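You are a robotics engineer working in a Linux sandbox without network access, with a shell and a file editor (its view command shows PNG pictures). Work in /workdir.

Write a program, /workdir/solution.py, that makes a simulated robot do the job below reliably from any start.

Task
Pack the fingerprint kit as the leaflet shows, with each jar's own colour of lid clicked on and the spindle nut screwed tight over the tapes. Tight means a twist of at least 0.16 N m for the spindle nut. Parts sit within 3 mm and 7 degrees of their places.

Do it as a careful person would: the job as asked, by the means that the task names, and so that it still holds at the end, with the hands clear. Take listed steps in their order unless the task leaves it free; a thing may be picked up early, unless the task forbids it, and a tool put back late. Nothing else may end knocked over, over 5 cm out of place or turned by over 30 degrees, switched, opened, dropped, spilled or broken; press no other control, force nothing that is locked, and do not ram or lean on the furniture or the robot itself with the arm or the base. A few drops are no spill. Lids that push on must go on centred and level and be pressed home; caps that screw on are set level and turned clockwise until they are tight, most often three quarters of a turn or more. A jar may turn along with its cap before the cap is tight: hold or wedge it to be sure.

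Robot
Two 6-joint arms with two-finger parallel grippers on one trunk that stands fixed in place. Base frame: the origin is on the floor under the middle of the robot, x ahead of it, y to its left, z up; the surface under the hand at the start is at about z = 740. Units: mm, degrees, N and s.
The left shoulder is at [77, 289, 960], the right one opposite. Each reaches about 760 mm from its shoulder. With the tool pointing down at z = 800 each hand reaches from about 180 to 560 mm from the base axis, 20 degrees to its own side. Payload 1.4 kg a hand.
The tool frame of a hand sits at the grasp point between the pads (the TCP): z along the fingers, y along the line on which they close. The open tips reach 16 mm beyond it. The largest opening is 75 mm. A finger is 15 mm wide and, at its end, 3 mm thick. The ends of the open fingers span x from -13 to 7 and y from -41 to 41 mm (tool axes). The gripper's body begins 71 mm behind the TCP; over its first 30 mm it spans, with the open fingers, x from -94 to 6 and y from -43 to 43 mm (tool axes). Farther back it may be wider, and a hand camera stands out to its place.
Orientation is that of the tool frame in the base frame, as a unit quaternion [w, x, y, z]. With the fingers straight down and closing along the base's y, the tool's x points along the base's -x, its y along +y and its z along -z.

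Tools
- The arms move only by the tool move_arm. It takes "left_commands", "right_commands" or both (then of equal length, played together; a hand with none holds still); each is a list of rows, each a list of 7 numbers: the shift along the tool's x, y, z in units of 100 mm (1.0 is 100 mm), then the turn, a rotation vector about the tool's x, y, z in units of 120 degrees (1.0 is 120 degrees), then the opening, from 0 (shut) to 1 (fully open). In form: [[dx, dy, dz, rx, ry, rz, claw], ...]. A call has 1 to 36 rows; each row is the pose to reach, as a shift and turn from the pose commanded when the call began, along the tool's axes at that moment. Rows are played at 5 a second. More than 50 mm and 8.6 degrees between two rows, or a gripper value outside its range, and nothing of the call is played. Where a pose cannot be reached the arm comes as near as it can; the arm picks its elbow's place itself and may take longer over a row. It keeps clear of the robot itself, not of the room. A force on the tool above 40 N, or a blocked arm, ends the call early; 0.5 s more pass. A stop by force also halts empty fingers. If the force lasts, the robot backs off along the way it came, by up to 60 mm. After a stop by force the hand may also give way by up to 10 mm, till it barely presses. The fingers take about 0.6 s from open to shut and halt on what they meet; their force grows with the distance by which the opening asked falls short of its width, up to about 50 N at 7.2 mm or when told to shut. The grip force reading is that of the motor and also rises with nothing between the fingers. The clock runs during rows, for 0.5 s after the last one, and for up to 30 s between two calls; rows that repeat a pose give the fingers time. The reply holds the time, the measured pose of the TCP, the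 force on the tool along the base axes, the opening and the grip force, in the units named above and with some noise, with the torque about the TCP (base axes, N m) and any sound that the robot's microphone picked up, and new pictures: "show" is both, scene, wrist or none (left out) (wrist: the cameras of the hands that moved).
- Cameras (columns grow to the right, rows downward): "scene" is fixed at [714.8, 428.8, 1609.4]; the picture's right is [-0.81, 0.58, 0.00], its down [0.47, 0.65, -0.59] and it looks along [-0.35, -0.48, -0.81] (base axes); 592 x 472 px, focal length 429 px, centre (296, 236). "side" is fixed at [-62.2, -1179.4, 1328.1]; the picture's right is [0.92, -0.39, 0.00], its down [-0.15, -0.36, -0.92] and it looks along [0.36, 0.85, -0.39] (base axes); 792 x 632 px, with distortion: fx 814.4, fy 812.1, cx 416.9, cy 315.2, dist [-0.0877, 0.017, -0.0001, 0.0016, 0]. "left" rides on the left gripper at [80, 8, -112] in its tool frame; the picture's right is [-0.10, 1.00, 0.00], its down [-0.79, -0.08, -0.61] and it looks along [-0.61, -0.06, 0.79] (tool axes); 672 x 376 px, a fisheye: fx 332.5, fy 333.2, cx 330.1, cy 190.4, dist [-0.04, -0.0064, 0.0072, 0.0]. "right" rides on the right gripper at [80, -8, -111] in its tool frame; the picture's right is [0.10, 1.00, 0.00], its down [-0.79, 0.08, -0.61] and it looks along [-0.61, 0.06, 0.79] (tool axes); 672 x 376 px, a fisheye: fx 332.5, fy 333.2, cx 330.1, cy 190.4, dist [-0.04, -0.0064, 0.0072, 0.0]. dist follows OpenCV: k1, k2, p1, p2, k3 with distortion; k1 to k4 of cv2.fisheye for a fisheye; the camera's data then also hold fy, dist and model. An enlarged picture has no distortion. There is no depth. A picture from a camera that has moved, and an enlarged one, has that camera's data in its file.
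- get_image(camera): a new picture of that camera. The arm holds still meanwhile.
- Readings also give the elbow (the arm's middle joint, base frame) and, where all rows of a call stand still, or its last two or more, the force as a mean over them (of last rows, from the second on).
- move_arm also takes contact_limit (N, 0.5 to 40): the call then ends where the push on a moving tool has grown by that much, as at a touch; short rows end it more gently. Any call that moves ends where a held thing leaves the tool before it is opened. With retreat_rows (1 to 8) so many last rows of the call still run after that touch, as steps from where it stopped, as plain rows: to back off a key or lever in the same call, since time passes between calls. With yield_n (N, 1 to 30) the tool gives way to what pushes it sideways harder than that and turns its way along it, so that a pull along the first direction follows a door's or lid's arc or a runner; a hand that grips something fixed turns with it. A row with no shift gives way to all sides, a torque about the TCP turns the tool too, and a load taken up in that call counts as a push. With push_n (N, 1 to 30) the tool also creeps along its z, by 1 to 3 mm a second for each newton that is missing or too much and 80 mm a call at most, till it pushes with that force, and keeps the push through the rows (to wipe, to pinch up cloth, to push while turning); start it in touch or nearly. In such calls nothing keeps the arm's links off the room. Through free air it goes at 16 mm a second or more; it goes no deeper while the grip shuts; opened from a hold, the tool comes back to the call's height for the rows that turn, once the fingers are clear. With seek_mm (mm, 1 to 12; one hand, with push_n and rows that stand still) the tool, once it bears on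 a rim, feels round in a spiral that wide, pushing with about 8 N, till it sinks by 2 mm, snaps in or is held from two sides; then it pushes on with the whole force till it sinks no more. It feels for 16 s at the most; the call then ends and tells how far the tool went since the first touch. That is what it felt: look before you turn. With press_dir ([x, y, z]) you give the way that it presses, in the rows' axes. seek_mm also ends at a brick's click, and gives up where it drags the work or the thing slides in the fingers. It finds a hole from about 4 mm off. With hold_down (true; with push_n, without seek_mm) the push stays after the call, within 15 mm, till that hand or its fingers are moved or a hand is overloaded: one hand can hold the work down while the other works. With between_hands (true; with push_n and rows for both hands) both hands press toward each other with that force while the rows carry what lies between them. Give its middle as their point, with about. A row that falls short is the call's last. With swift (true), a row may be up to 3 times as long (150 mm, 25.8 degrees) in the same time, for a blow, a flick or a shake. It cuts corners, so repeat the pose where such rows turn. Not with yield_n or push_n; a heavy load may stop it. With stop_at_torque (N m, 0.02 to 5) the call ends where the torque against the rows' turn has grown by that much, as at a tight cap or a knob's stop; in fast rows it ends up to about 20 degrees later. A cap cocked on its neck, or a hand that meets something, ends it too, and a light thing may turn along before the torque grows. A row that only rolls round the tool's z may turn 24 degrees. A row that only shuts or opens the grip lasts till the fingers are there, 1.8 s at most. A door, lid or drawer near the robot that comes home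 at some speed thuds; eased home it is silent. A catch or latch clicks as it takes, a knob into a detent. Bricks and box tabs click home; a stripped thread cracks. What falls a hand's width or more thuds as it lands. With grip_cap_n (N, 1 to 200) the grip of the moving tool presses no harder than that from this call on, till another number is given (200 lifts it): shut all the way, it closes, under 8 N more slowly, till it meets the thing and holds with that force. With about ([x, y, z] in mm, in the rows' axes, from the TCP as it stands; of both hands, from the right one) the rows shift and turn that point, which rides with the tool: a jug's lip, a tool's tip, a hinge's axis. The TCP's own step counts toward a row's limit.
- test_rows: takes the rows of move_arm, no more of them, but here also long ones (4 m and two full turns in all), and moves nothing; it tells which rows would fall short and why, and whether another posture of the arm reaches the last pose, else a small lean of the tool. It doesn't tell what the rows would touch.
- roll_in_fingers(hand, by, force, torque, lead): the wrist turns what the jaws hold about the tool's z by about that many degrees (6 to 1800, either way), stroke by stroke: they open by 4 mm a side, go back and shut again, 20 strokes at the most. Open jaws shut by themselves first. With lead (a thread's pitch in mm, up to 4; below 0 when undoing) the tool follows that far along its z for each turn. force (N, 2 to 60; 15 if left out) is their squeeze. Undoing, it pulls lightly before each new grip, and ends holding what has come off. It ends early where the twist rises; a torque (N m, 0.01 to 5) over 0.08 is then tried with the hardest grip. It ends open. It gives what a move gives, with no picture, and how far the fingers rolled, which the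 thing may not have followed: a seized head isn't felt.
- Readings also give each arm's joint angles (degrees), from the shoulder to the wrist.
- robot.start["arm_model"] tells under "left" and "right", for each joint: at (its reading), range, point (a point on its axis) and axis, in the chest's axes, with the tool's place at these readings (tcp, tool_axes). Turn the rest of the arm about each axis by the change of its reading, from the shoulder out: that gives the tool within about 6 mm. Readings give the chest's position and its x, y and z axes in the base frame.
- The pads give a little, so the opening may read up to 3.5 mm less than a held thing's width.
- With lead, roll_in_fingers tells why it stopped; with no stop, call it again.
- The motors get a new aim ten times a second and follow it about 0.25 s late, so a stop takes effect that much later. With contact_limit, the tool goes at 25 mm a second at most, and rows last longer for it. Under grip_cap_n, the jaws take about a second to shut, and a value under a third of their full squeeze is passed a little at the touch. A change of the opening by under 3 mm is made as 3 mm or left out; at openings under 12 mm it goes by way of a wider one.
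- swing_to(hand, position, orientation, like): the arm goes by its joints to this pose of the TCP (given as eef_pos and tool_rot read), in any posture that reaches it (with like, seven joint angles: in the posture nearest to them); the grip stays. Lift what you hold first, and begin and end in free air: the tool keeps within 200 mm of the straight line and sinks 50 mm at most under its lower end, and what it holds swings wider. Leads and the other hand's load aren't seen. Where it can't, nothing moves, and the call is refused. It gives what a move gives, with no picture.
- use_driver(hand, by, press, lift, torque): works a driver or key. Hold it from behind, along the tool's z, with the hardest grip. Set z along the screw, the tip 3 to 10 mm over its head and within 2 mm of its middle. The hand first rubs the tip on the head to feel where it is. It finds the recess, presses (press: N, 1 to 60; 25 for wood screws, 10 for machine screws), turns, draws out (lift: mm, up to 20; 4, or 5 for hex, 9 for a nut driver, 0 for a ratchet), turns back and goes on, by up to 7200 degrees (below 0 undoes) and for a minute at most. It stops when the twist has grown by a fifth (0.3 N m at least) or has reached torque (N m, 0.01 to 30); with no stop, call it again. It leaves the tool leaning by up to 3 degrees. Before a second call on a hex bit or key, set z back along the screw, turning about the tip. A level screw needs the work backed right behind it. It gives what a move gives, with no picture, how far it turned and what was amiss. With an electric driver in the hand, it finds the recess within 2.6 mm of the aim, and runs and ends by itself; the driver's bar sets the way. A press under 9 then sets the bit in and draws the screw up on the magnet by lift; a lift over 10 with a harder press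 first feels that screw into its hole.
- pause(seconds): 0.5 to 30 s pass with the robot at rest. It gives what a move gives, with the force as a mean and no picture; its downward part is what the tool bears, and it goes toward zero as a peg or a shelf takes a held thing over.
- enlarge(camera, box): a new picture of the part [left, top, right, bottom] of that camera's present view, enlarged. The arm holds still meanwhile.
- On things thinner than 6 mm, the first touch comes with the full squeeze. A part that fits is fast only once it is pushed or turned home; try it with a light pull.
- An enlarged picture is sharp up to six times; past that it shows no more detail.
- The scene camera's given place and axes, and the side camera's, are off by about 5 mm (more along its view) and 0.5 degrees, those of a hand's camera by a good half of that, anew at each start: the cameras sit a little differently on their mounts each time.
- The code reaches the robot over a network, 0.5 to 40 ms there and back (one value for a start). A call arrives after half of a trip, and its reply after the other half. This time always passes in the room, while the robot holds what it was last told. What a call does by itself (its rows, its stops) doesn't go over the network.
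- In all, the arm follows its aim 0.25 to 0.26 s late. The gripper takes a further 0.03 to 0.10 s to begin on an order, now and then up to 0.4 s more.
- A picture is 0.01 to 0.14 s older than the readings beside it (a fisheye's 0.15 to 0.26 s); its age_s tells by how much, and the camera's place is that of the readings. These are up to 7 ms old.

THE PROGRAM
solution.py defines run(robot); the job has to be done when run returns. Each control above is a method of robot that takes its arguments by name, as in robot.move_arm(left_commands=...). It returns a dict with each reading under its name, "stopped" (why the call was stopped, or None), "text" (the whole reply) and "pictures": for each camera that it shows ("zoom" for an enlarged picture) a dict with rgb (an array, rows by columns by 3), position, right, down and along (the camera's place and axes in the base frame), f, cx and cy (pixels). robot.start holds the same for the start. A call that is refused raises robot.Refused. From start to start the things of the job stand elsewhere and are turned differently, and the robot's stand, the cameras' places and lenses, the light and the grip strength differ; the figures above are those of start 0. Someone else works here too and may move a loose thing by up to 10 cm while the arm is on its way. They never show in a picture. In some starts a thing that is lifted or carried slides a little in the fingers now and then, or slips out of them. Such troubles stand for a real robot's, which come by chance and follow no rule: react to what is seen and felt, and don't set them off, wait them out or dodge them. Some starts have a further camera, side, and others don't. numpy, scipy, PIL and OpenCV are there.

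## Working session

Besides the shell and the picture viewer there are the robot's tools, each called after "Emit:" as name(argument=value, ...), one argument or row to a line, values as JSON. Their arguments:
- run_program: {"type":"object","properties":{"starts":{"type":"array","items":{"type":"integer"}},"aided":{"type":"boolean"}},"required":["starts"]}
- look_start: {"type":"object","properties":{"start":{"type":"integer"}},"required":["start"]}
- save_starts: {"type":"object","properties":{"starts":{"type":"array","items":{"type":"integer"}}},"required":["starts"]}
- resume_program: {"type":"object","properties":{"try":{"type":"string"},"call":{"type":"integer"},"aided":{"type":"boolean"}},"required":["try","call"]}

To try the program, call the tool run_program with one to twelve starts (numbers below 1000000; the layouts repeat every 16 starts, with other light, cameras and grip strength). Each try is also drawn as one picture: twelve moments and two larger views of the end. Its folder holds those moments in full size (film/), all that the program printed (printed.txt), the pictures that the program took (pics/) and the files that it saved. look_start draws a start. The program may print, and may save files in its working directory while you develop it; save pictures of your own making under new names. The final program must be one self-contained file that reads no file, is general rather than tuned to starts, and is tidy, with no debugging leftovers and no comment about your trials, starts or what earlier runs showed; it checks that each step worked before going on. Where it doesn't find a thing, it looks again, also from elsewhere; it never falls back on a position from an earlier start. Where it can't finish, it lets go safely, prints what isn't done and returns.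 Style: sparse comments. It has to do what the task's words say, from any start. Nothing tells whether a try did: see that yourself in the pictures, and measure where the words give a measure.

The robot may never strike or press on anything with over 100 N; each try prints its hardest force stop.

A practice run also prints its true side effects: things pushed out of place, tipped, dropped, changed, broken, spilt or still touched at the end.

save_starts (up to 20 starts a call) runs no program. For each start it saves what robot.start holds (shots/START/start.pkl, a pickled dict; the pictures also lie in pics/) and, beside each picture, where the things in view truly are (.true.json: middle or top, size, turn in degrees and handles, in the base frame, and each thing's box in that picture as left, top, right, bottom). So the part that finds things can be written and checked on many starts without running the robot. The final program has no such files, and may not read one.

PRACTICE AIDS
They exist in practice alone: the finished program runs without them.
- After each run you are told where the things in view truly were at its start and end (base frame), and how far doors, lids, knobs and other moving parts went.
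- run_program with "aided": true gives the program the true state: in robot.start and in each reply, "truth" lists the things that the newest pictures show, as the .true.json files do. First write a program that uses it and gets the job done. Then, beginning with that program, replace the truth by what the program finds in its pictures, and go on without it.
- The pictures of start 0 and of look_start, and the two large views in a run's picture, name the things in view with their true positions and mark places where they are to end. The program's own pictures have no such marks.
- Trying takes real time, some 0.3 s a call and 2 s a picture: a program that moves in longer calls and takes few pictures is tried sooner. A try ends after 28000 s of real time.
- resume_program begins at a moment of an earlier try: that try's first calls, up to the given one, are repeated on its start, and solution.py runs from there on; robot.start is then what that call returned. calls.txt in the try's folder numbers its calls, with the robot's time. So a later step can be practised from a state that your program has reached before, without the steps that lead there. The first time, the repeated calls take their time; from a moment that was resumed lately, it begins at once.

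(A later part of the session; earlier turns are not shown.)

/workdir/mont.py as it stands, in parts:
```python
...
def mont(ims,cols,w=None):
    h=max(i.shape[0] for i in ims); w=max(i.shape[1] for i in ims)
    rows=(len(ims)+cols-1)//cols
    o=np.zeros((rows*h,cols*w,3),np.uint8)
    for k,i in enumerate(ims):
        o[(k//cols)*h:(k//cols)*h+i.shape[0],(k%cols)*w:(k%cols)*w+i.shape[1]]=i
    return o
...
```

Emit:
run_program(
  starts=[104,105,106,107,108,109,110,111],
  aided=true,
)

```text
start 104: the program ran to its end; ended at 71 s after 48 calls; force stops 0; side effects: none; picture: runs/012_start104/film.png
truly, at the start (base frame, mm): kit caddy middle [321.0, -46.0, 788.0], turned 112.0 degrees; powder jar middle [360.0, 482.0, 763.0], turned -57.0 degrees; powder jar middle [543.0, 358.0, 763.0], turned 111.0 degrees; powder jar middle [222.0, 236.0, 763.0], turned -94.0 degrees; powder brush middle [435.0, 313.0, 813.0], turned -109.0 degrees; powder brush middle [402.0, 215.0, 813.0], turned -109.0 degrees; magnetic wand middle [419.0, 264.0, 797.0], turned -109.0 degrees; card pack middle [501.0, -339.0, 781.0], turned -84.0 degrees; card pack middle [506.0, -386.0, 781.0], turned -84.0 degrees; ink box middle [496.0, -291.0, 781.0], turned -84.0 degrees; ultraviolet torch middle [404.0, -438.0, 783.0], turned -130.0 degrees; brass loupe middle [194.0, -323.0, 762.0], turned -170.0 degrees; lifting tape roll middle [525.0, -62.0, 752.0], turned -171.0 degrees; lifting tape roll middle [291.0, -375.0, 752.0], turned -163.0 degrees; jar lid middle [571.0, 187.0, 747.0], turned -119.0 degrees; jar lid middle [237.0, 309.0, 747.0], turned 154.0 degrees
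truly, at the end (base frame, mm): kit caddy middle [321.0, -46.0, 788.0], turned 112.0 degrees; powder jar middle [360.0, 482.0, 763.0], turned -57.0 degrees; powder jar middle [543.0, 358.0, 763.0], turned 111.0 degrees; powder jar middle [222.0, 236.0, 763.0], turned -94.0 degrees; powder brush middle [435.0, 313.0, 813.0], turned -109.0 degrees; powder brush middle [402.0, 215.0, 813.0], turned -109.0 degrees; magnetic wand middle [419.0, 264.0, 797.0], turned -109.0 degrees; card pack middle [501.0, -339.0, 781.0], turned -84.0 degrees; card pack middle [506.0, -386.0, 781.0], turned -84.0 degrees; ink box middle [496.0, -291.0, 781.0], turned -84.0 degrees; ultraviolet torch middle [404.0, -438.0, 783.0], turned -130.0 degrees; brass loupe middle [194.0, -323.0, 762.0], turned -170.0 degrees; lifting tape roll middle [525.0, -62.0, 752.0], turned -171.0 degrees; lifting tape roll middle [291.0, -375.0, 752.0], turned -163.0 degrees; jar lid middle [571.0, 187.0, 747.0], turned -119.0 degrees; jar lid middle [237.0, 309.0, 747.0], turned 154.0 degrees

start 105: the program ran to its end; ended at 71 s after 48 calls; force stops 0; side effects: none; picture: runs/012_start105/film.png
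truly, at the start (base frame, mm): kit caddy middle [356.0, -18.0, 788.0], turned -90.0 degrees; powder jar middle [594.0, 66.0, 763.0], turned 18.0 degrees; powder jar middle [636.0, 437.0, 763.0], turned -166.0 degrees; powder jar middle [473.0, 401.0, 763.0], turned 89.0 degrees; powder brush middle [565.0, 318.0, 813.0], turned -83.0 degrees; powder brush middle [578.0, 215.0, 813.0], turned -83.0 degrees; magnetic wand middle [571.0, 266.0, 797.0], turned -83.0 degrees; card pack middle [555.0, -340.0, 781.0], turned -90.0 degrees; card pack middle [555.0, -388.0, 781.0], turned -90.0 degrees; ink box middle [555.0, -292.0, 781.0], turned -90.0 degrees; ultraviolet torch middle [404.0, -307.0, 783.0], turned 15.0 degrees; brass loupe middle [644.0, -230.0, 762.0], turned -74.0 degrees; lifting tape roll middle [341.0, -446.0, 752.0], turned 156.0 degrees; lifting tape roll middle [545.0, -172.0, 752.0], turned 99.0 degrees; jar lid middle [293.0, 252.0, 747.0], turned 33.0 degrees; jar lid middle [417.0, 212.0, 747.0], turned -21.0 degrees
truly, at the end (base frame, mm): kit caddy middle [356.0, -18.0, 788.0], turned -90.0 degrees; powder jar middle [594.0, 66.0, 763.0], turned 18.0 degrees; powder jar middle [636.0, 437.0, 763.0], turned -166.0 degrees; powder jar middle [473.0, 401.0, 763.0], turned 89.0 degrees; powder brush middle [565.0, 318.0, 813.0], turned -83.0 degrees; powder brush middle [578.0, 215.0, 813.0], turned -83.0 degrees; magnetic wand middle [571.0, 266.0, 797.0], turned -83.0 degrees; card pack middle [555.0, -340.0, 781.0], turned -90.0 degrees; card pack middle [555.0, -388.0, 781.0], turned -90.0 degrees; ink box middle [555.0, -292.0, 781.0], turned -90.0 degrees; ultraviolet torch middle [404.0, -307.0, 783.0], turned 15.0 degrees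; brass loupe middle [644.0, -230.0, 762.0], turned -74.0 degrees; lifting tape roll middle [341.0, -446.0, 752.0], turned 156.0 degrees; lifting tape roll middle [545.0, -172.0, 752.0], turned 99.0 degrees; jar lid middle [293.0, 252.0, 747.0], turned 33.0 degrees; jar lid middle [417.0, 212.0, 747.0], turned -21.0 degrees

start 106: the program ran to its end; ended at 72 s after 48 calls; force stops 0; side effects: none; picture: runs/012_start106/film.png
truly, at the start (base frame, mm): kit caddy middle [421.0, 106.0, 788.0], turned -173.0 degrees; powder jar middle [296.0, 258.0, 763.0], turned -178.0 degrees; powder jar middle [333.0, 367.0, 763.0], turned -168.0 degrees; powder jar middle [259.0, 370.0, 763.0], turned -109.0 degrees; powder brush middle [462.0, 388.0, 813.0], turned -93.0 degrees; powder brush middle [457.0, 284.0, 813.0], turned -93.0 degrees; magnetic wand middle [459.0, 336.0, 797.0], turned -93.0 degrees; card pack middle [510.0, -179.0, 781.0], turned -92.0 degrees; card pack middle [508.0, -227.0, 781.0], turned -92.0 degrees; ink box middle [512.0, -131.0, 781.0], turned -92.0 degrees; ultraviolet torch middle [434.0, -36.0, 783.0], turned 19.0 degrees; brass loupe middle [383.0, -230.0, 762.0], turned -169.0 degrees; lifting tape roll middle [249.0, -180.0, 752.0], turned 114.0 degrees; lifting tape roll middle [267.0, -335.0, 752.0], turned -148.0 degrees; jar lid middle [301.0, 460.0, 747.0], turned -142.0 degrees; jar lid middle [550.0, 291.0, 747.0], turned -90.0 degrees
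truly, at the end (base frame, mm): kit caddy middle [421.0, 106.0, 788.0], turned -173.0 degrees; powder jar middle [296.0, 258.0, 763.0], turned -178.0 degrees; powder jar middle [333.0, 367.0, 763.0], turned -168.0 degrees; powder jar middle [259.0, 370.0, 763.0], turned -109.0 degrees; powder brush middle [462.0, 388.0, 813.0], turned -93.0 degrees; powder brush middle [457.0, 284.0, 813.0], turned -93.0 degrees; magnetic wand middle [459.0, 336.0, 797.0], turned -93.0 degrees; card pack middle [510.0, -179.0, 781.0], turned -92.0 degrees; card pack middle [508.0, -227.0, 781.0], turned -92.0 degrees; ink box middle [512.0, -131.0, 781.0], turned -92.0 degrees; ultraviolet torch middle [434.0, -36.0, 783.0], turned 19.0 degrees; brass loupe middle [383.0, -230.0, 762.0], turned -169.0 degrees; lifting tape roll middle [249.0, -180.0, 752.0], turned 114.0 degrees; lifting tape roll middle [267.0, -335.0, 752.0], turned -148.0 degrees; jar lid middle [301.0, 460.0, 747.0], turned -142.0 degrees; jar lid middle [550.0, 291.0, 747.0], turned -90.0 degrees

start 107: the program ran to its end; ended at 72 s after 48 calls; force stops 0; side effects: none; picture: runs/012_start107/film.png
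truly, at the start (base frame, mm): kit caddy middle [374.0, 42.0, 788.0], turned 92.0 degrees; powder jar middle [245.0, 130.0, 763.0], turned -97.0 degrees; powder jar middle [541.0, 229.0, 763.0], turned 156.0 degrees; powder jar middle [266.0, 411.0, 763.0], turned 127.0 degrees; powder brush middle [389.0, 413.0, 813.0], turned -109.0 degrees; powder brush middle [355.0, 315.0, 813.0], turned -109.0 degrees; magnetic wand middle [372.0, 364.0, 797.0], turned -109.0 degrees; card pack middle [449.0, -326.0, 781.0], turned -90.0 degrees; card pack middle [449.0, -374.0, 781.0], turned -90.0 degrees; ink box middle [449.0, -278.0, 781.0], turned -90.0 degrees; ultraviolet torch middle [545.0, -303.0, 783.0], turned -146.0 degrees; brass loupe middle [355.0, -410.0, 762.0], turned -128.0 degrees; lifting tape roll middle [300.0, -248.0, 752.0], turned -79.0 degrees; lifting tape roll middle [233.0, -371.0, 752.0], turned -24.0 degrees; jar lid middle [261.0, 335.0, 747.0], turned -148.0 degrees; jar lid middle [349.0, 515.0, 747.0], turned -97.0 degrees
truly, at the end (base frame, mm): kit caddy middle [374.0, 42.0, 788.0], turned 92.0 degrees; powder jar middle [245.0, 130.0, 763.0], turned -97.0 degrees; powder jar middle [541.0, 229.0, 763.0], turned 156.0 degrees; powder jar middle [266.0, 411.0, 763.0], turned 127.0 degrees; powder brush middle [389.0, 413.0, 813.0], turned -109.0 degrees; powder brush middle [355.0, 315.0, 813.0], turned -109.0 degrees; magnetic wand middle [372.0, 364.0, 797.0], turned -109.0 degrees; card pack middle [449.0, -326.0, 781.0], turned -90.0 degrees; card pack middle [449.0, -374.0, 781.0], turned -90.0 degrees; ink box middle [449.0, -278.0, 781.0], turned -90.0 degrees; ultraviolet torch middle [545.0, -303.0, 783.0], turned -146.0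 degrees; brass loupe middle [355.0, -410.0, 762.0], turned -128.0 degrees; lifting tape roll middle [300.0, -248.0, 752.0], turned -79.0 degrees; lifting tape roll middle [233.0, -371.0, 752.0], turned -24.0 degrees; jar lid middle [261.0, 335.0, 747.0], turned -148.0 degrees; jar lid middle [349.0, 515.0, 747.0], turned -97.0 degrees

start 108: the program ran to its end; ended at 71 s after 48 calls; force stops 0; side effects: none; picture: runs/012_start108/film.png
truly, at the start (base frame, mm): kit caddy middle [500.0, -111.0, 788.0], turned -90.0 degrees; powder jar middle [641.0, 55.0, 763.0], turned 111.0 degrees; powder jar middle [402.0, 277.0, 763.0], turned 12.0 degrees; powder jar middle [498.0, 154.0, 763.0], turned -69.0 degrees; powder brush middle [594.0, 242.0, 813.0], turned -74.0 degrees; powder brush middle [622.0, 142.0, 813.0], turned -74.0 degrees; magnetic wand middle [608.0, 192.0, 797.0], turned -74.0 degrees; card pack middle [500.0, -405.0, 781.0], turned -93.0 degrees; card pack middle [498.0, -453.0, 781.0], turned -93.0 degrees; ink box middle [502.0, -357.0, 781.0], turned -93.0 degrees; ultraviolet torch middle [340.0, -497.0, 783.0], turned -127.0 degrees; brass loupe middle [434.0, -531.0, 762.0], turned 105.0 degrees; lifting tape roll middle [310.0, -379.0, 752.0], turned 115.0 degrees; lifting tape roll middle [336.0, -260.0, 752.0], turned 179.0 degrees; jar lid middle [429.0, 171.0, 747.0], turned -84.0 degrees; jar lid middle [283.0, 254.0, 747.0], turned 90.0 degrees
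truly, at the end (base frame, mm): kit caddy middle [500.0, -111.0, 788.0], turned -90.0 degrees; powder jar middle [641.0, 55.0, 763.0], turned 111.0 degrees; powder jar middle [402.0, 277.0, 763.0], turned 12.0 degrees; powder jar middle [498.0, 154.0, 763.0], turned -69.0 degrees; powder brush middle [594.0, 242.0, 813.0], turned -74.0 degrees; powder brush middle [622.0, 142.0, 813.0], turned -74.0 degrees; magnetic wand middle [608.0, 192.0, 797.0], turned -74.0 degrees; card pack middle [500.0, -405.0, 781.0], turned -93.0 degrees; card pack middle [498.0, -453.0, 781.0], turned -93.0 degrees; ink box middle [502.0, -357.0, 781.0], turned -93.0 degrees; ultraviolet torch middle [340.0, -497.0, 783.0], turned -127.0 degrees; brass loupe middle [434.0, -531.0, 762.0], turned 105.0 degrees; lifting tape roll middle [310.0, -379.0, 752.0], turned 115.0 degrees; lifting tape roll middle [336.0, -260.0, 752.0], turned 179.0 degrees; jar lid middle [429.0, 171.0, 747.0], turned -84.0 degrees; jar lid middle [283.0, 254.0, 747.0], turned 90.0 degrees

start 109: the program ran to its end; ended at 71 s after 48 calls; force stops 0; side effects: none; picture: runs/012_start109/film.png
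truly, at the start (base frame, mm): kit caddy middle [529.0, 61.0, 788.0], turned -98.0 degrees; powder jar middle [453.0, 286.0, 763.0], turned -136.0 degrees; powder jar middle [367.0, 243.0, 763.0], turned -78.0 degrees; powder jar middle [372.0, 357.0, 763.0], turned 43.0 degrees; powder brush middle [560.0, 398.0, 813.0], turned -91.0 degrees; powder brush middle [558.0, 294.0, 813.0], turned -91.0 degrees; magnetic wand middle [559.0, 346.0, 797.0], turned -91.0 degrees; card pack middle [543.0, -245.0, 781.0], turned -89.0 degrees; card pack middle [544.0, -293.0, 781.0], turned -89.0 degrees; ink box middle [542.0, -197.0, 781.0], turned -89.0 degrees; ultraviolet torch middle [393.0, -382.0, 783.0], turned -175.0 degrees; brass loupe middle [388.0, -206.0, 762.0], turned 69.0 degrees; lifting tape roll middle [367.0, -85.0, 752.0], turned 120.0 degrees; lifting tape roll middle [343.0, -315.0, 752.0], turned 63.0 degrees; jar lid middle [729.0, 478.0, 747.0], turned 79.0 degrees; jar lid middle [477.0, 446.0, 747.0], turned -119.0 degrees
truly, at the end (base frame, mm): kit caddy middle [529.0, 61.0, 788.0], turned -98.0 degrees; powder jar middle [453.0, 286.0, 763.0], turned -136.0 degrees; powder jar middle [367.0, 243.0, 763.0], turned -78.0 degrees; powder jar middle [372.0, 357.0, 763.0], turned 43.0 degrees; powder brush middle [560.0, 398.0, 813.0], turned -91.0 degrees; powder brush middle [558.0, 294.0, 813.0], turned -91.0 degrees; magnetic wand middle [559.0, 346.0, 797.0], turned -91.0 degrees; card pack middle [543.0, -245.0, 781.0], turned -89.0 degrees; card pack middle [544.0, -293.0, 781.0], turned -89.0 degrees; ink box middle [542.0, -197.0, 781.0], turned -89.0 degrees; ultraviolet torch middle [393.0, -382.0, 783.0], turned -175.0 degrees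; brass loupe middle [388.0, -206.0, 762.0], turned 69.0 degrees; lifting tape roll middle [367.0, -85.0, 752.0], turned 120.0 degrees; lifting tape roll middle [343.0, -315.0, 752.0], turned 63.0 degrees; jar lid middle [729.0, 478.0, 747.0], turned 79.0 degrees; jar lid middle [477.0, 446.0, 747.0], turned -119.0 degrees

start 110: the program ran to its end; ended at 71 s after 48 calls; force stops 0; side effects: none; picture: runs/012_start110/film.png
truly, at the start (base frame, mm): kit caddy middle [407.0, -65.0, 788.0], turned -86.0 degrees; powder jar middle [583.0, 180.0, 763.0], turned 176.0 degrees; powder jar middle [268.0, -43.0, 763.0], turned -11.0 degrees; powder jar middle [293.0, 204.0, 763.0], turned 49.0 degrees; powder brush middle [495.0, 262.0, 813.0], turned -90.0 degrees; powder brush middle [495.0, 158.0, 813.0], turned -90.0 degrees; magnetic wand middle [495.0, 210.0, 797.0], turned -90.0 degrees; card pack middle [479.0, -401.0, 781.0], turned -81.0 degrees; card pack middle [487.0, -449.0, 781.0], turned -81.0 degrees; ink box middle [471.0, -354.0, 781.0], turned -81.0 degrees; ultraviolet torch middle [609.0, -363.0, 783.0], turned 35.0 degrees; brass loupe middle [542.0, -160.0, 762.0], turned -95.0 degrees; lifting tape roll middle [247.0, -282.0, 752.0], turned 86.0 degrees; lifting tape roll middle [302.0, -492.0, 752.0], turned -139.0 degrees; jar lid middle [436.0, 398.0, 747.0], turned 137.0 degrees; jar lid middle [661.0, 254.0, 747.0], turned -168.0 degrees
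truly, at the end (base frame, mm): kit caddy middle [407.0, -65.0, 788.0], turned -86.0 degrees; powder jar middle [583.0, 180.0, 763.0], turned 176.0 degrees; powder jar middle [268.0, -43.0, 763.0], turned -11.0 degrees; powder jar middle [293.0, 204.0, 763.0], turned 49.0 degrees; powder brush middle [495.0, 262.0, 813.0], turned -90.0 degrees; powder brush middle [495.0, 158.0, 813.0], turned -90.0 degrees; magnetic wand middle [495.0, 210.0, 797.0], turned -90.0 degrees; card pack middle [479.0, -401.0, 781.0], turned -81.0 degrees; card pack middle [487.0, -449.0, 781.0], turned -81.0 degrees; ink box middle [471.0, -354.0, 781.0], turned -81.0 degrees; ultraviolet torch middle [609.0, -363.0, 783.0], turned 35.0 degrees; brass loupe middle [542.0, -160.0, 762.0], turned -95.0 degrees; lifting tape roll middle [247.0, -282.0, 752.0], turned 86.0 degrees; lifting tape roll middle [302.0, -492.0, 752.0], turned -139.0 degrees; jar lid middle [436.0, 398.0, 747.0], turned 137.0 degrees; jar lid middle [661.0, 254.0, 747.0], turned -168.0 degrees

start 111: the program ran to its end; ended at 72 s after 48 calls; force stops 0; side effects: none; picture: runs/012_start111/film.png
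truly, at the start (base frame, mm): kit caddy middle [385.0, -62.0, 788.0], turned -90.0 degrees; powder jar middle [355.0, 224.0, 763.0], turned -68.0 degrees; powder jar middle [220.0, 146.0, 763.0], turned 151.0 degrees; powder jar middle [659.0, 82.0, 763.0], turned 175.0 degrees; powder brush middle [437.0, 272.0, 813.0], turned -80.0 degrees; powder brush middle [455.0, 170.0, 813.0], turned -80.0 degrees; magnetic wand middle [446.0, 221.0, 797.0], turned -80.0 degrees; card pack middle [471.0, -424.0, 781.0], turned -64.0 degrees; card pack middle [491.0, -467.0, 781.0], turned -64.0 degrees; ink box middle [450.0, -381.0, 781.0], turned -64.0 degrees; ultraviolet torch middle [277.0, -361.0, 783.0], turned -78.0 degrees; brass loupe middle [323.0, -294.0, 762.0], turned -76.0 degrees; lifting tape roll middle [524.0, -214.0, 752.0], turned 65.0 degrees; lifting tape roll middle [242.0, -241.0, 752.0], turned -74.0 degrees; jar lid middle [554.0, 70.0, 747.0], turned 131.0 degrees; jar lid middle [229.0, 280.0, 747.0], turned -158.0 degrees
truly, at the end (base frame, mm): kit caddy middle [385.0, -62.0, 788.0], turned -90.0 degrees; powder jar middle [355.0, 224.0, 763.0], turned -68.0 degrees; powder jar middle [220.0, 146.0, 763.0], turned 151.0 degrees; powder jar middle [659.0, 82.0, 763.0], turned 175.0 degrees; powder brush middle [437.0, 272.0, 813.0], turned -80.0 degrees; powder brush middle [455.0, 170.0, 813.0], turned -80.0 degrees; magnetic wand middle [446.0, 221.0, 797.0], turned -80.0 degrees; card pack middle [471.0, -424.0, 781.0], turned -64.0 degrees; card pack middle [491.0, -467.0, 781.0], turned -64.0 degrees; ink box middle [450.0, -381.0, 781.0], turned -64.0 degrees; ultraviolet torch middle [277.0, -361.0, 783.0], turned -78.0 degrees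; brass loupe middle [323.0, -294.0, 762.0], turned -76.0 degrees; lifting tape roll middle [524.0, -214.0, 752.0], turned 65.0 degrees; lifting tape roll middle [242.0, -241.0, 752.0], turned -74.0 degrees; jar lid middle [554.0, 70.0, 747.0], turned 131.0 degrees; jar lid middle [229.0, 280.0, 747.0], turned -158.0 degrees
```

```bash
cd /workdir && cat runs/011_start96/log.txt; ls runs/011_start96; cat lay.py; cat mont.py
```

```text
left start share 0.85 n 537 surprise 0.9 d [ 7.67 -2.59 -1.66 -0.14  1.89  2.8 ] 0.3s
right start share 0.85 n 448 surprise 1.4 d [12.26 11.39  4.13  1.18 -3.55  1.5 ] 0.5s
scene full share 0.91 n 632 surprise 1.0 d [-2.65  2.26  6.67 -0.12  0.2   0.14] 0.0s
scene zoom share 0.91 n 628 surprise 0.9 d [ 0.07  0.24  0.47  0.1  -0.08  0.04] 0.0s
scene zoom share 0.90 n 569 surprise 0.3 d [-0.    0.02  0.05  0.01 -0.01 -0.01] 0.0s
scene zoom share 0.92 n 631 surprise 0.1 d [ 0.    0.01  0.02  0.01 -0.01  0.  ] 0.0s
scene zoom share 0.92 n 586 surprise 0.2 d [-0.01 -0.01 -0.03  0.    0.01 -0.  ] 0.0s
side full share 0.90 n 622 surprise 1.0 d [-3.17 -4.7   3.72 -0.11 -0.06  0.12] 0.0s
side zoom share 0.88 n 609 surprise 0.9 d [ 0.1  -0.13 -0.12  0.04 -0.04  0.05] 0.0s
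side zoom share 0.89 n 582 surprise 0.2 d [ 0.01 -0.01 -0.04  0.01 -0.01  0.01] 0.0s
side zoom share 0.89 n 608 surprise 0.8 d [ 0.04 -0.06 -0.06 -0.01 -0.01  0.01] 0.0s
side zoom share 0.81 n 327 surprise 0.9 d [ 0.02 -0.04 -0.03  0.01 -0.02  0.  ] 0.0s
left cal share 0.90 n 531 surprise 1.2 d [-1.42  1.46 -0.99  0.14  0.29 -0.22] fing 0.97 [-2.37 -0.31  0.54 -0.07 -0.11  0.04] 0.1s
left cal share 0.88 n 492 surprise 1.2 d [ 4.06  1.03  2.21 -0.28  0.06  0.12] fing 0.49 [-2.34 -0.25  0.56 -0.05 -0.13  0.05] 0.0s
left cal share 0.85 n 484 surprise 1.9 d [-0.53 -3.6   2.82 -0.37 -0.19 -0.43] fing 0.67 [-2.29 -0.24  0.36 -0.07 -0.1  -0.  ] 0.0s
left cal share 0.85 n 429 surprise 2.3 d [-4.42  1.86 -0.17  0.24  0.55 -0.65] fing 0.45 [-2.39 -0.42  0.26 -0.11 -0.03 -0.06] 0.0s
left cal share 0.74 n 54 surprise 3.2 d [-0.04  2.02  2.03  0.22 -0.41  0.06] fing 0.68 [-2.31 -0.46  0.03 -0.12 -0.02 -0.03] 0.0s
left cal share 0.91 n 319 surprise 2.4 d [ 3.02  0.76 -2.98  0.09 -0.3   0.05] fing 0.85 [-2.59 -0.47  0.05 -0.13  0.1  -0.03] 0.0s
left cal share 0.00 n 0 surprise 0.0 d [0. 0. 0. 0. 0. 0.] fing 0.24 [-2.59 -0.47  0.05 -0.13  0.1  -0.03] 0.0s
left cal share 0.84 n 340 surprise 1.3 d [ 2.51  0.02  0.73 -0.11  0.01  0.31] fing 0.79 [-2.6  -0.44  0.07 -0.14  0.09 -0.03] 0.0s
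right cal share 0.81 n 446 surprise 1.7 d [-0.92 -2.81  2.49 -0.48 -0.25  0.2 ] fing 0.96 [ 3.39 -1.19 -2.55 -0.08 -0.09  0.09] 0.1s
right cal share 0.83 n 531 surprise 2.6 d [ 1.65  5.1   0.65  0.45  0.02 -0.21] fing 0.91 [ 3.65 -1.23 -2.64 -0.06 -0.15  0.08] 0.0s
right cal share 0.80 n 295 surprise 2.1 d [ 3.55  6.    3.79  0.71 -0.52 -0.25] fing 0.77 [ 3.79 -1.33 -2.76 -0.11 -0.17  0.07] 0.0s
right cal share 0.83 n 488 surprise 1.4 d [ 0.78  1.94  2.06  0.48 -0.26 -0.3 ] fing 0.60 [ 3.72 -1.53 -2.77 -0.16 -0.14  0.02] 0.0s
right cal share 1.00 n 121 surprise 1.7 d [-0.93 -0.13  1.9   0.16 -0.26  0.4 ] fing 0.25 [ 3.84 -1.51 -2.69 -0.16 -0.21  0.02] 0.0s
right cal share 0.80 n 312 surprise 2.1 d [ 0.69 -3.13 -2.74 -0.38 -0.08  0.01] fing 0.98 [ 3.88 -1.56 -2.55 -0.2  -0.24  0.05] 0.0s
right cal share 0.58 n 68 surprise 0.8 d [ 0.6   0.01 -0.6  -0.05  0.12 -0.18] fing 0.51 [ 3.88 -1.56 -2.55 -0.2  -0.24  0.05] 0.0s
right cal share 0.79 n 536 surprise 1.7 d [ 0.63 -3.13 -2.   -0.33  0.03 -0.2 ] fing 0.27 [ 3.94 -1.51 -2.52 -0.19 -0.27  0.07] 0.0s
calls.txt
film
film.png
log.txt
pics
printed.txt
solution.py
survey.pkl
from base import *
import json,glob
def things(s):
    D={}
    for f in glob.glob(f'shots/{s}/pics/*.true.json')+glob.glob(f'shots/{s+16}/pics/*.true.json'):
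        for t in json.load(open(f))['things']: D[t['name'],tuple(t['centre'])]=t
    return list(D.values())
HOLES=dict(jk=(-125,-40),jw=(-60,-40),jr=(5,-40),cw=(66,-40),ck=(104,-40),cb=(142,-40),sp=(125,42),to=(-5,42),lo=(53,42),b0=(-140,42),b1=(-98,42),wa=(-56,42))
def minp(h,p,z):
    az=np.degrees(np.arctan2(p[1]-300*SIDE[h],p[0]-60))
    for pi in range(0,70,5):
        q=ik(h,tool([p[0],p[1],z],az,pi))
        if q is not None and q[2]>36: return pi
    return 99
if __name__=='__main__':
  for s in range(16):
    T=things(s);c=[t for t in T if t['name']=='kit caddy'][0];W=pose(rz(c['yaw']),[*c['centre'][:2],770])
    print(s,c['centre'][:2],c['yaw'],' '.join('%s:%d/%d'%(k,*[minp(h,(W@[*v,0,1]),{'sp':840,'b0':830,'b1':830,'wa':830,'to':820}.get(k,790)) for h in SIDE]) for k,v in HOLES.items()))
    print('     ',' '.join('%s:%d/%d'%(t['name'].split()[-1][:3],*[minp(h,t['centre'],max(760,t['centre'][2]+20)) for h in SIDE]) for t in sorted(T,key=lambda t:t['name'].split()[-1]) if t is not c))
import cv2,numpy as np,sys,pickle
def mont(ims,cols,w=None):
    h=max(i.shape[0] for i in ims); w=max(i.shape[1] for i in ims)
    rows=(len(ims)+cols-1)//cols
    o=np.zeros((rows*h,cols*w,3),np.uint8)
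    for k,i in enumerate(ims):
        o[(k//cols)*h:(k//cols)*h+i.shape[0],(k%cols)*w:(k%cols)*w+i.shape[1]]=i
    return o
if __name__=='__main__':
  for g in range(4):
    ims=[]
    for s in range(g*4,g*4+4):
        st=pickle.load(open(f'shots/{s}/start.pkl','rb'))
        im=st['pictures']['scene']['rgb'][:,:,::-1].copy()
        cv2.putText(im,str(s),(10,30),0,1,(0,255,255),2)
        ims.append(im)
        print(s,list(st['pictures']),st['pictures']['scene']['position'],st['pictures']['scene']['rgb'].shape,st['pictures']['scene']['f'],st['pictures']['scene'].get('model'),st['left_eef_pos'],st['right_eef_pos'],st['chest position'])
    cv2.imwrite(f'v/scene{g}.png',mont(ims,2))
```

```bash
cd /workdir && cat > t3.py <<'E'
import pickle,glob,cv2,numpy as np
from mont import mont
ims=[]
for s in range(96,112):
    d=pickle.load(open(glob.glob(f'runs/01[12]_start{s}/survey.pkl')[0],'rb'))
    V=d['views']
    print(s,[(v['src'],v['tag'],v['data']['rgb'].shape[:2]) for v in V if v['src'] in('scene','side')])
    z=[v for v in V if v['src']=='side' and v['tag']=='zoom'] or [v for v in V if v['src']=='scene' and v['tag']=='zoom']
    im=z[-1]['data']['rgb'][:,:,::-1].copy();im=cv2.resize(im,(480,int(480*im.shape[0]/im.shape[1])));cv2.putText(im,str(s)+z[-1]['src'],(10,30),0,1,(0,255,255),2);ims.append(im)
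cv2.imwrite('v/leaf.png',mont(ims,4))
E
python3 t3.py
```

```text
96 [('scene', 'full', (472, 592)), ('scene', 'zoom', (472, 592)), ('scene', 'zoom', (472, 592)), ('scene', 'zoom', (472, 592)), ('scene', 'zoom', (472, 592)), ('side', 'full', (632, 792)), ('side', 'zoom', (632, 792)), ('side', 'zoom', (632, 792)), ('side', 'zoom', (632, 792)), ('side', 'zoom', (632, 792))]
97 [('scene', 'full', (472, 592)), ('scene', 'zoom', (472, 592)), ('scene', 'zoom', (472, 592)), ('scene', 'zoom', (472, 592)), ('scene', 'zoom', (472, 592)), ('side', 'full', (632, 792)), ('side', 'zoom', (632, 792)), ('side', 'zoom', (632, 792)), ('side', 'zoom', (632, 792)), ('side', 'zoom', (632, 792))]
98 [('scene', 'full', (472, 592)), ('scene', 'zoom', (472, 592)), ('scene', 'zoom', (472, 592)), ('scene', 'zoom', (472, 592)), ('scene', 'zoom', (472, 592)), ('side', 'full', (632, 792)), ('side', 'zoom', (632, 792)), ('side', 'zoom', (632, 792)), ('side', 'zoom', (632, 792)), ('side', 'zoom', (632, 792))]
99 [('scene', 'full', (472, 592)), ('scene', 'zoom', (472, 592)), ('scene', 'zoom', (472, 592)), ('scene', 'zoom', (472, 592)), ('scene', 'zoom', (472, 592)), ('side', 'full', (632, 792)), ('side', 'zoom', (632, 792)), ('side', 'zoom', (632, 792)), ('side', 'zoom', (632, 792)), ('side', 'zoom', (632, 792))]
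100 [('scene', 'full', (472, 592)), ('scene', 'zoom', (472, 592)), ('scene', 'zoom', (472, 592)), ('scene', 'zoom', (472, 592)), ('scene', 'zoom', (472, 592)), ('side', 'full', (632, 792)), ('side', 'zoom', (632, 792)), ('side', 'zoom', (632, 792)), ('side', 'zoom', (632, 792)), ('side', 'zoom', (632, 792))]
101 [('scene', 'full', (472, 592)), ('scene', 'zoom', (472, 592)), ('scene', 'zoom', (472, 592)), ('scene', 'zoom', (472, 592)), ('scene', 'zoom', (472, 592)), ('side', 'full', (632, 792)), ('side', 'zoom', (632, 792)), ('side', 'zoom', (632, 792)), ('side', 'zoom', (632, 792)), ('side', 'zoom', (632, 792))]
102 [('scene', 'full', (472, 592)), ('scene', 'zoom', (472, 592)), ('scene', 'zoom', (472, 592)), ('scene', 'zoom', (472, 592)), ('scene', 'zoom', (472, 592)), ('side', 'full', (632, 792)), ('side', 'zoom', (632, 792)), ('side', 'zoom', (632, 792)), ('side', 'zoom', (632, 792)), ('side', 'zoom', (632, 792))]
103 [('scene', 'full', (472, 592)), ('scene', 'zoom', (472, 592)), ('scene', 'zoom', (472, 592)), ('scene', 'zoom', (472, 592)), ('scene', 'zoom', (472, 592)), ('side', 'full', (632, 792)), ('side', 'zoom', (632, 792)), ('side', 'zoom', (632, 792)), ('side', 'zoom', (632, 792)), ('side', 'zoom', (632, 792))]
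104 [('scene', 'full', (472, 592)), ('scene', 'zoom', (472, 592)), ('scene', 'zoom', (472, 592)), ('scene', 'zoom', (472, 592)), ('scene', 'zoom', (472, 592)), ('side', 'full', (632, 792)), ('side', 'zoom', (632, 792)), ('side', 'zoom', (632, 792)), ('side', 'zoom', (632, 792)), ('side', 'zoom', (632, 792))]
105 [('scene', 'full', (472, 592)), ('scene', 'zoom', (472, 592)), ('scene', 'zoom', (472, 592)), ('scene', 'zoom', (472, 592)), ('scene', 'zoom', (472, 592)), ('side', 'full', (632, 792)), ('side', 'zoom', (632, 792)), ('side', 'zoom', (632, 792)), ('side', 'zoom', (632, 792)), ('side', 'zoom', (632, 792))]
106 [('scene', 'full', (472, 592)), ('scene', 'zoom', (472, 592)), ('scene', 'zoom', (472, 592)), ('scene', 'zoom', (472, 592)), ('scene', 'zoom', (472, 592)), ('side', 'full', (632, 792)), ('side', 'zoom', (632, 792)), ('side', 'zoom', (632, 792)), ('side', 'zoom', (632, 792)), ('side', 'zoom', (632, 792))]
107 [('scene', 'full', (472, 592)), ('scene', 'zoom', (472, 592)), ('scene', 'zoom', (472, 592)), ('scene', 'zoom', (472, 592)), ('scene', 'zoom', (472, 592)), ('side', 'full', (632, 792)), ('side', 'zoom', (632, 792)), ('side', 'zoom', (632, 792)), ('side', 'zoom', (632, 792)), ('side', 'zoom', (632, 792))]
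108 [('scene', 'full', (472, 592)), ('scene', 'zoom', (472, 592)), ('scene', 'zoom', (472, 592)), ('scene', 'zoom', (472, 592)), ('scene', 'zoom', (472, 592)), ('side', 'full', (632, 792)), ('side', 'zoom', (632, 792)), ('side', 'zoom', (632, 792)), ('side', 'zoom', (632, 792)), ('side', 'zoom', (632, 792))]
109 [('scene', 'full', (472, 592)), ('scene', 'zoom', (472, 592)), ('scene', 'zoom', (472, 592)), ('scene', 'zoom', (472, 592)), ('scene', 'zoom', (472, 592)), ('side', 'full', (632, 792)), ('side', 'zoom', (632, 792)), ('side', 'zoom', (632, 792)), ('side', 'zoom', (632, 792)), ('side', 'zoom', (632, 792))]
110 [('scene', 'full', (472, 592)), ('scene', 'zoom', (472, 592)), ('scene', 'zoom', (472, 592)), ('scene', 'zoom', (472, 592)), ('scene', 'zoom', (472, 592)), ('side', 'full', (632, 792)), ('side', 'zoom', (632, 792)), ('side', 'zoom', (632, 792)), ('side', 'zoom', (632, 792)), ('side', 'zoom', (632, 792))]
111 [('scene', 'full', (472, 592)), ('scene', 'zoom', (472, 592)), ('scene', 'zoom', (472, 592)), ('scene', 'zoom', (472, 592)), ('scene', 'zoom', (472, 592)), ('side', 'full', (632, 792)), ('side', 'zoom', (632, 792)), ('side', 'zoom', (632, 792)), ('side', 'zoom', (632, 792)), ('side', 'zoom', (632, 792))]
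```

View /workdir/v/leaf.png

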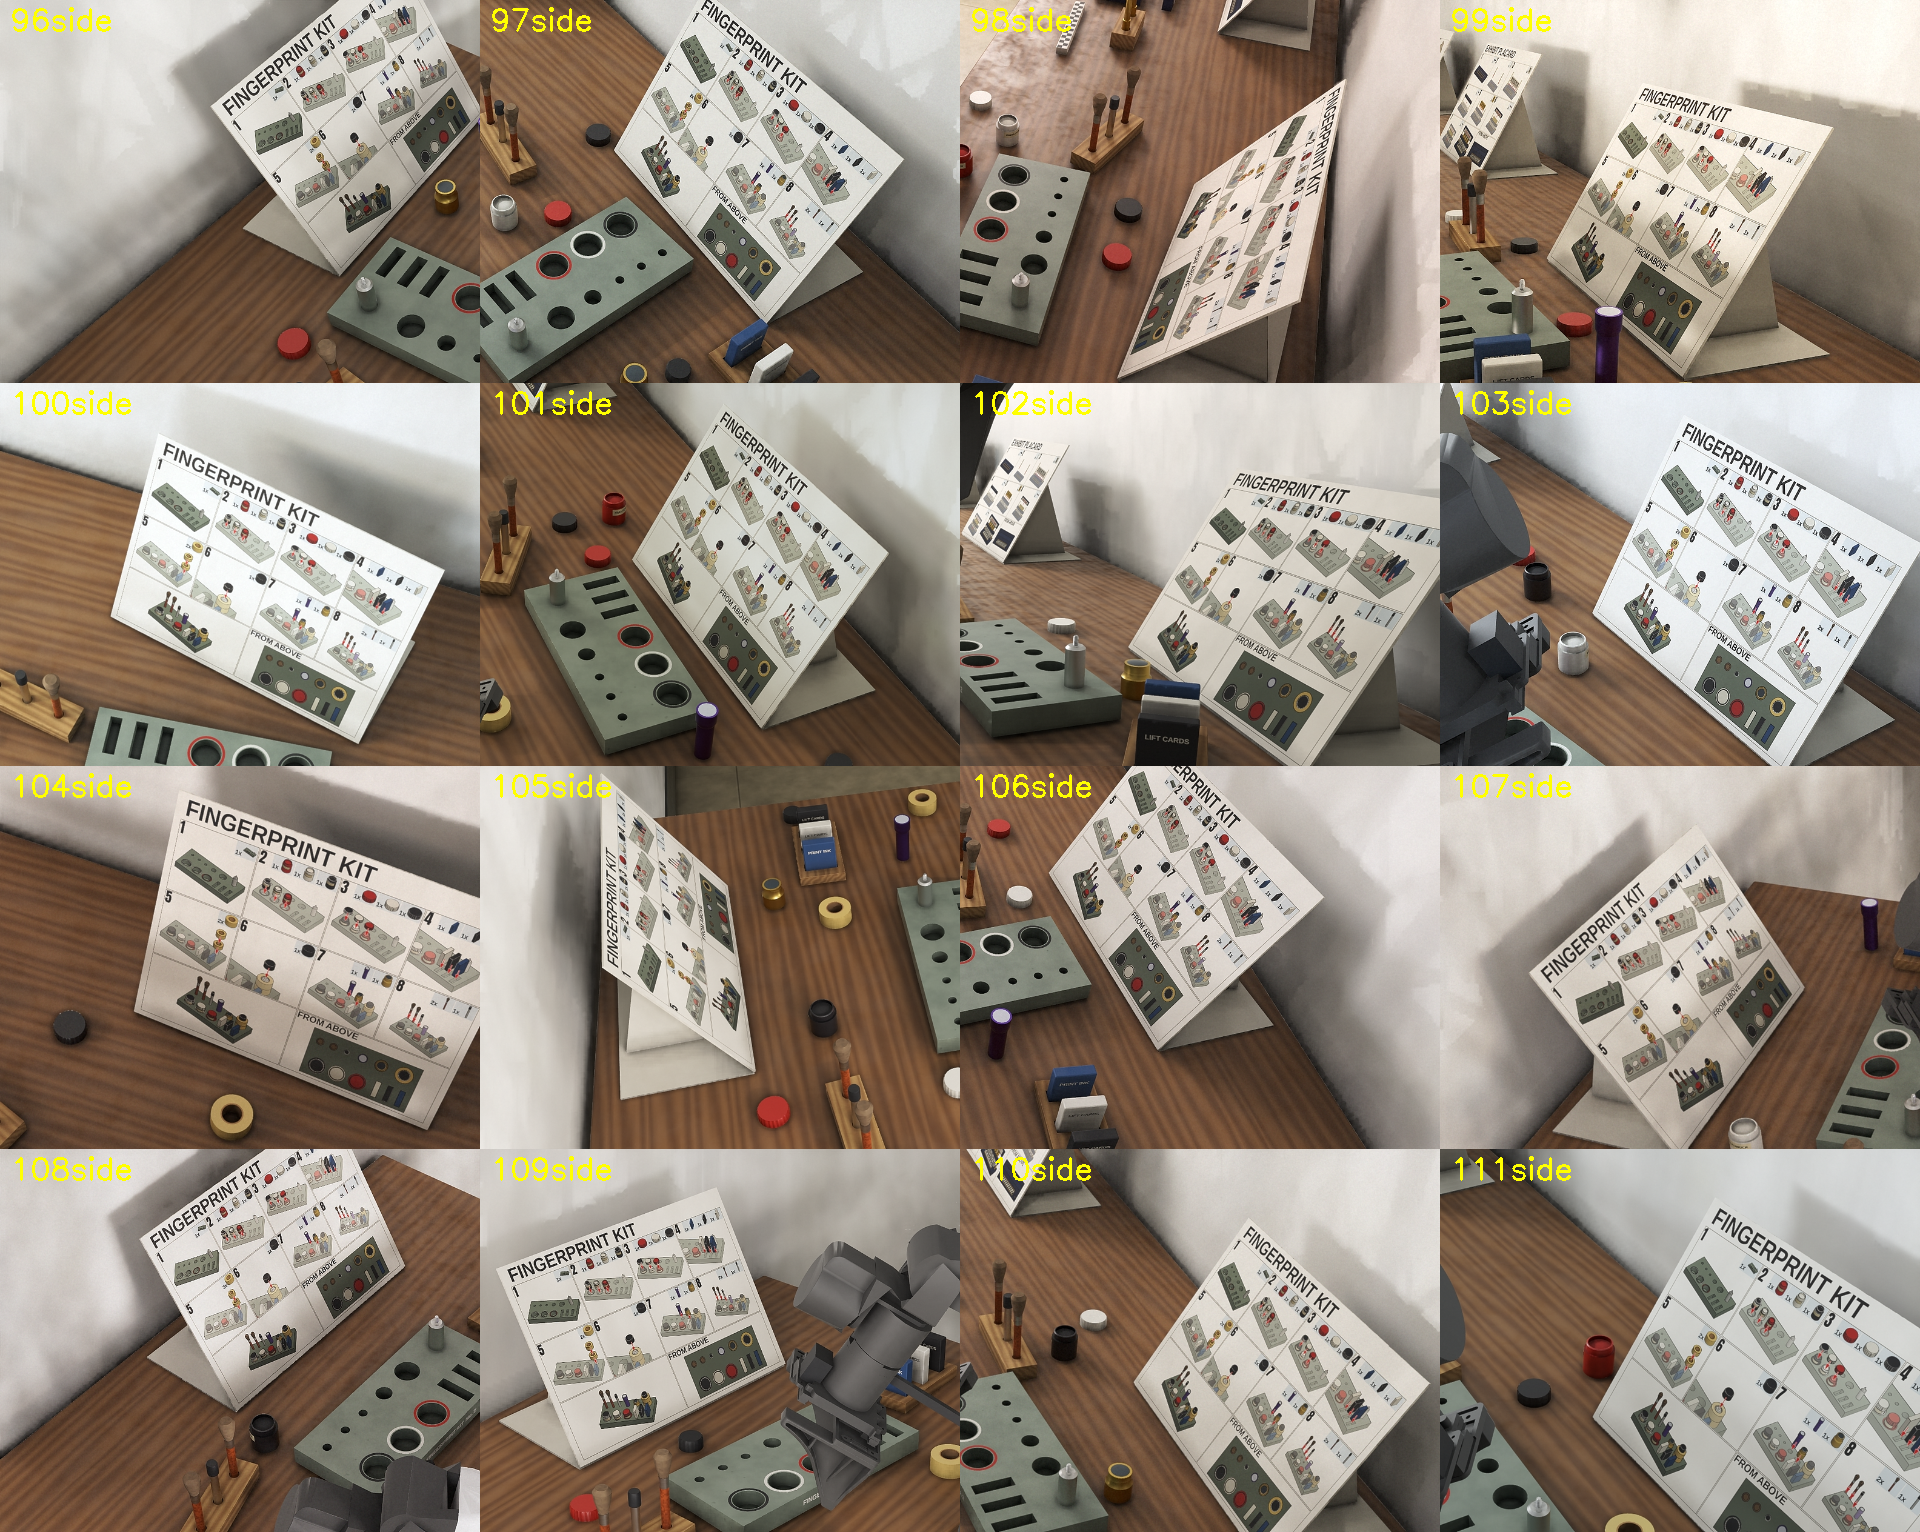

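```bash
cd /workdir && cat > t3.py <<'E'
import pickle,glob,cv2,numpy as np,sys
from mont import mont
s=sys.argv[1]
d=pickle.load(open(glob.glob(f'runs/01[12]_start{s}/survey.pkl')[0],'rb'))
V=d['views']
ims=[cv2.resize(v['data']['rgb'][:,:,::-1],None,fx=.72,fy=.72,interpolation=cv2.INTER_AREA) for v in V if v['tag'] in('cal','start')]
ims+=[cv2.resize(v['data']['rgb'][:,:,::-1],None,fx=.57,fy=.57,interpolation=cv2.INTER_AREA) for v in V if v['src']=='scene'][2:4]
cv2.imwrite('v/leaf.png',mont(ims,4))
print(d['truth'][1])
E
python3 t3.py 109
```

```text
{'name': 'powder jar', 'centre': [453.0, 286.0, 763.0], 'size': [42.0, 42.0, 46.0], 'yaw': -136.0, 'tilt': 0, 'foot_top_z': [740.0, 786.0]}
```

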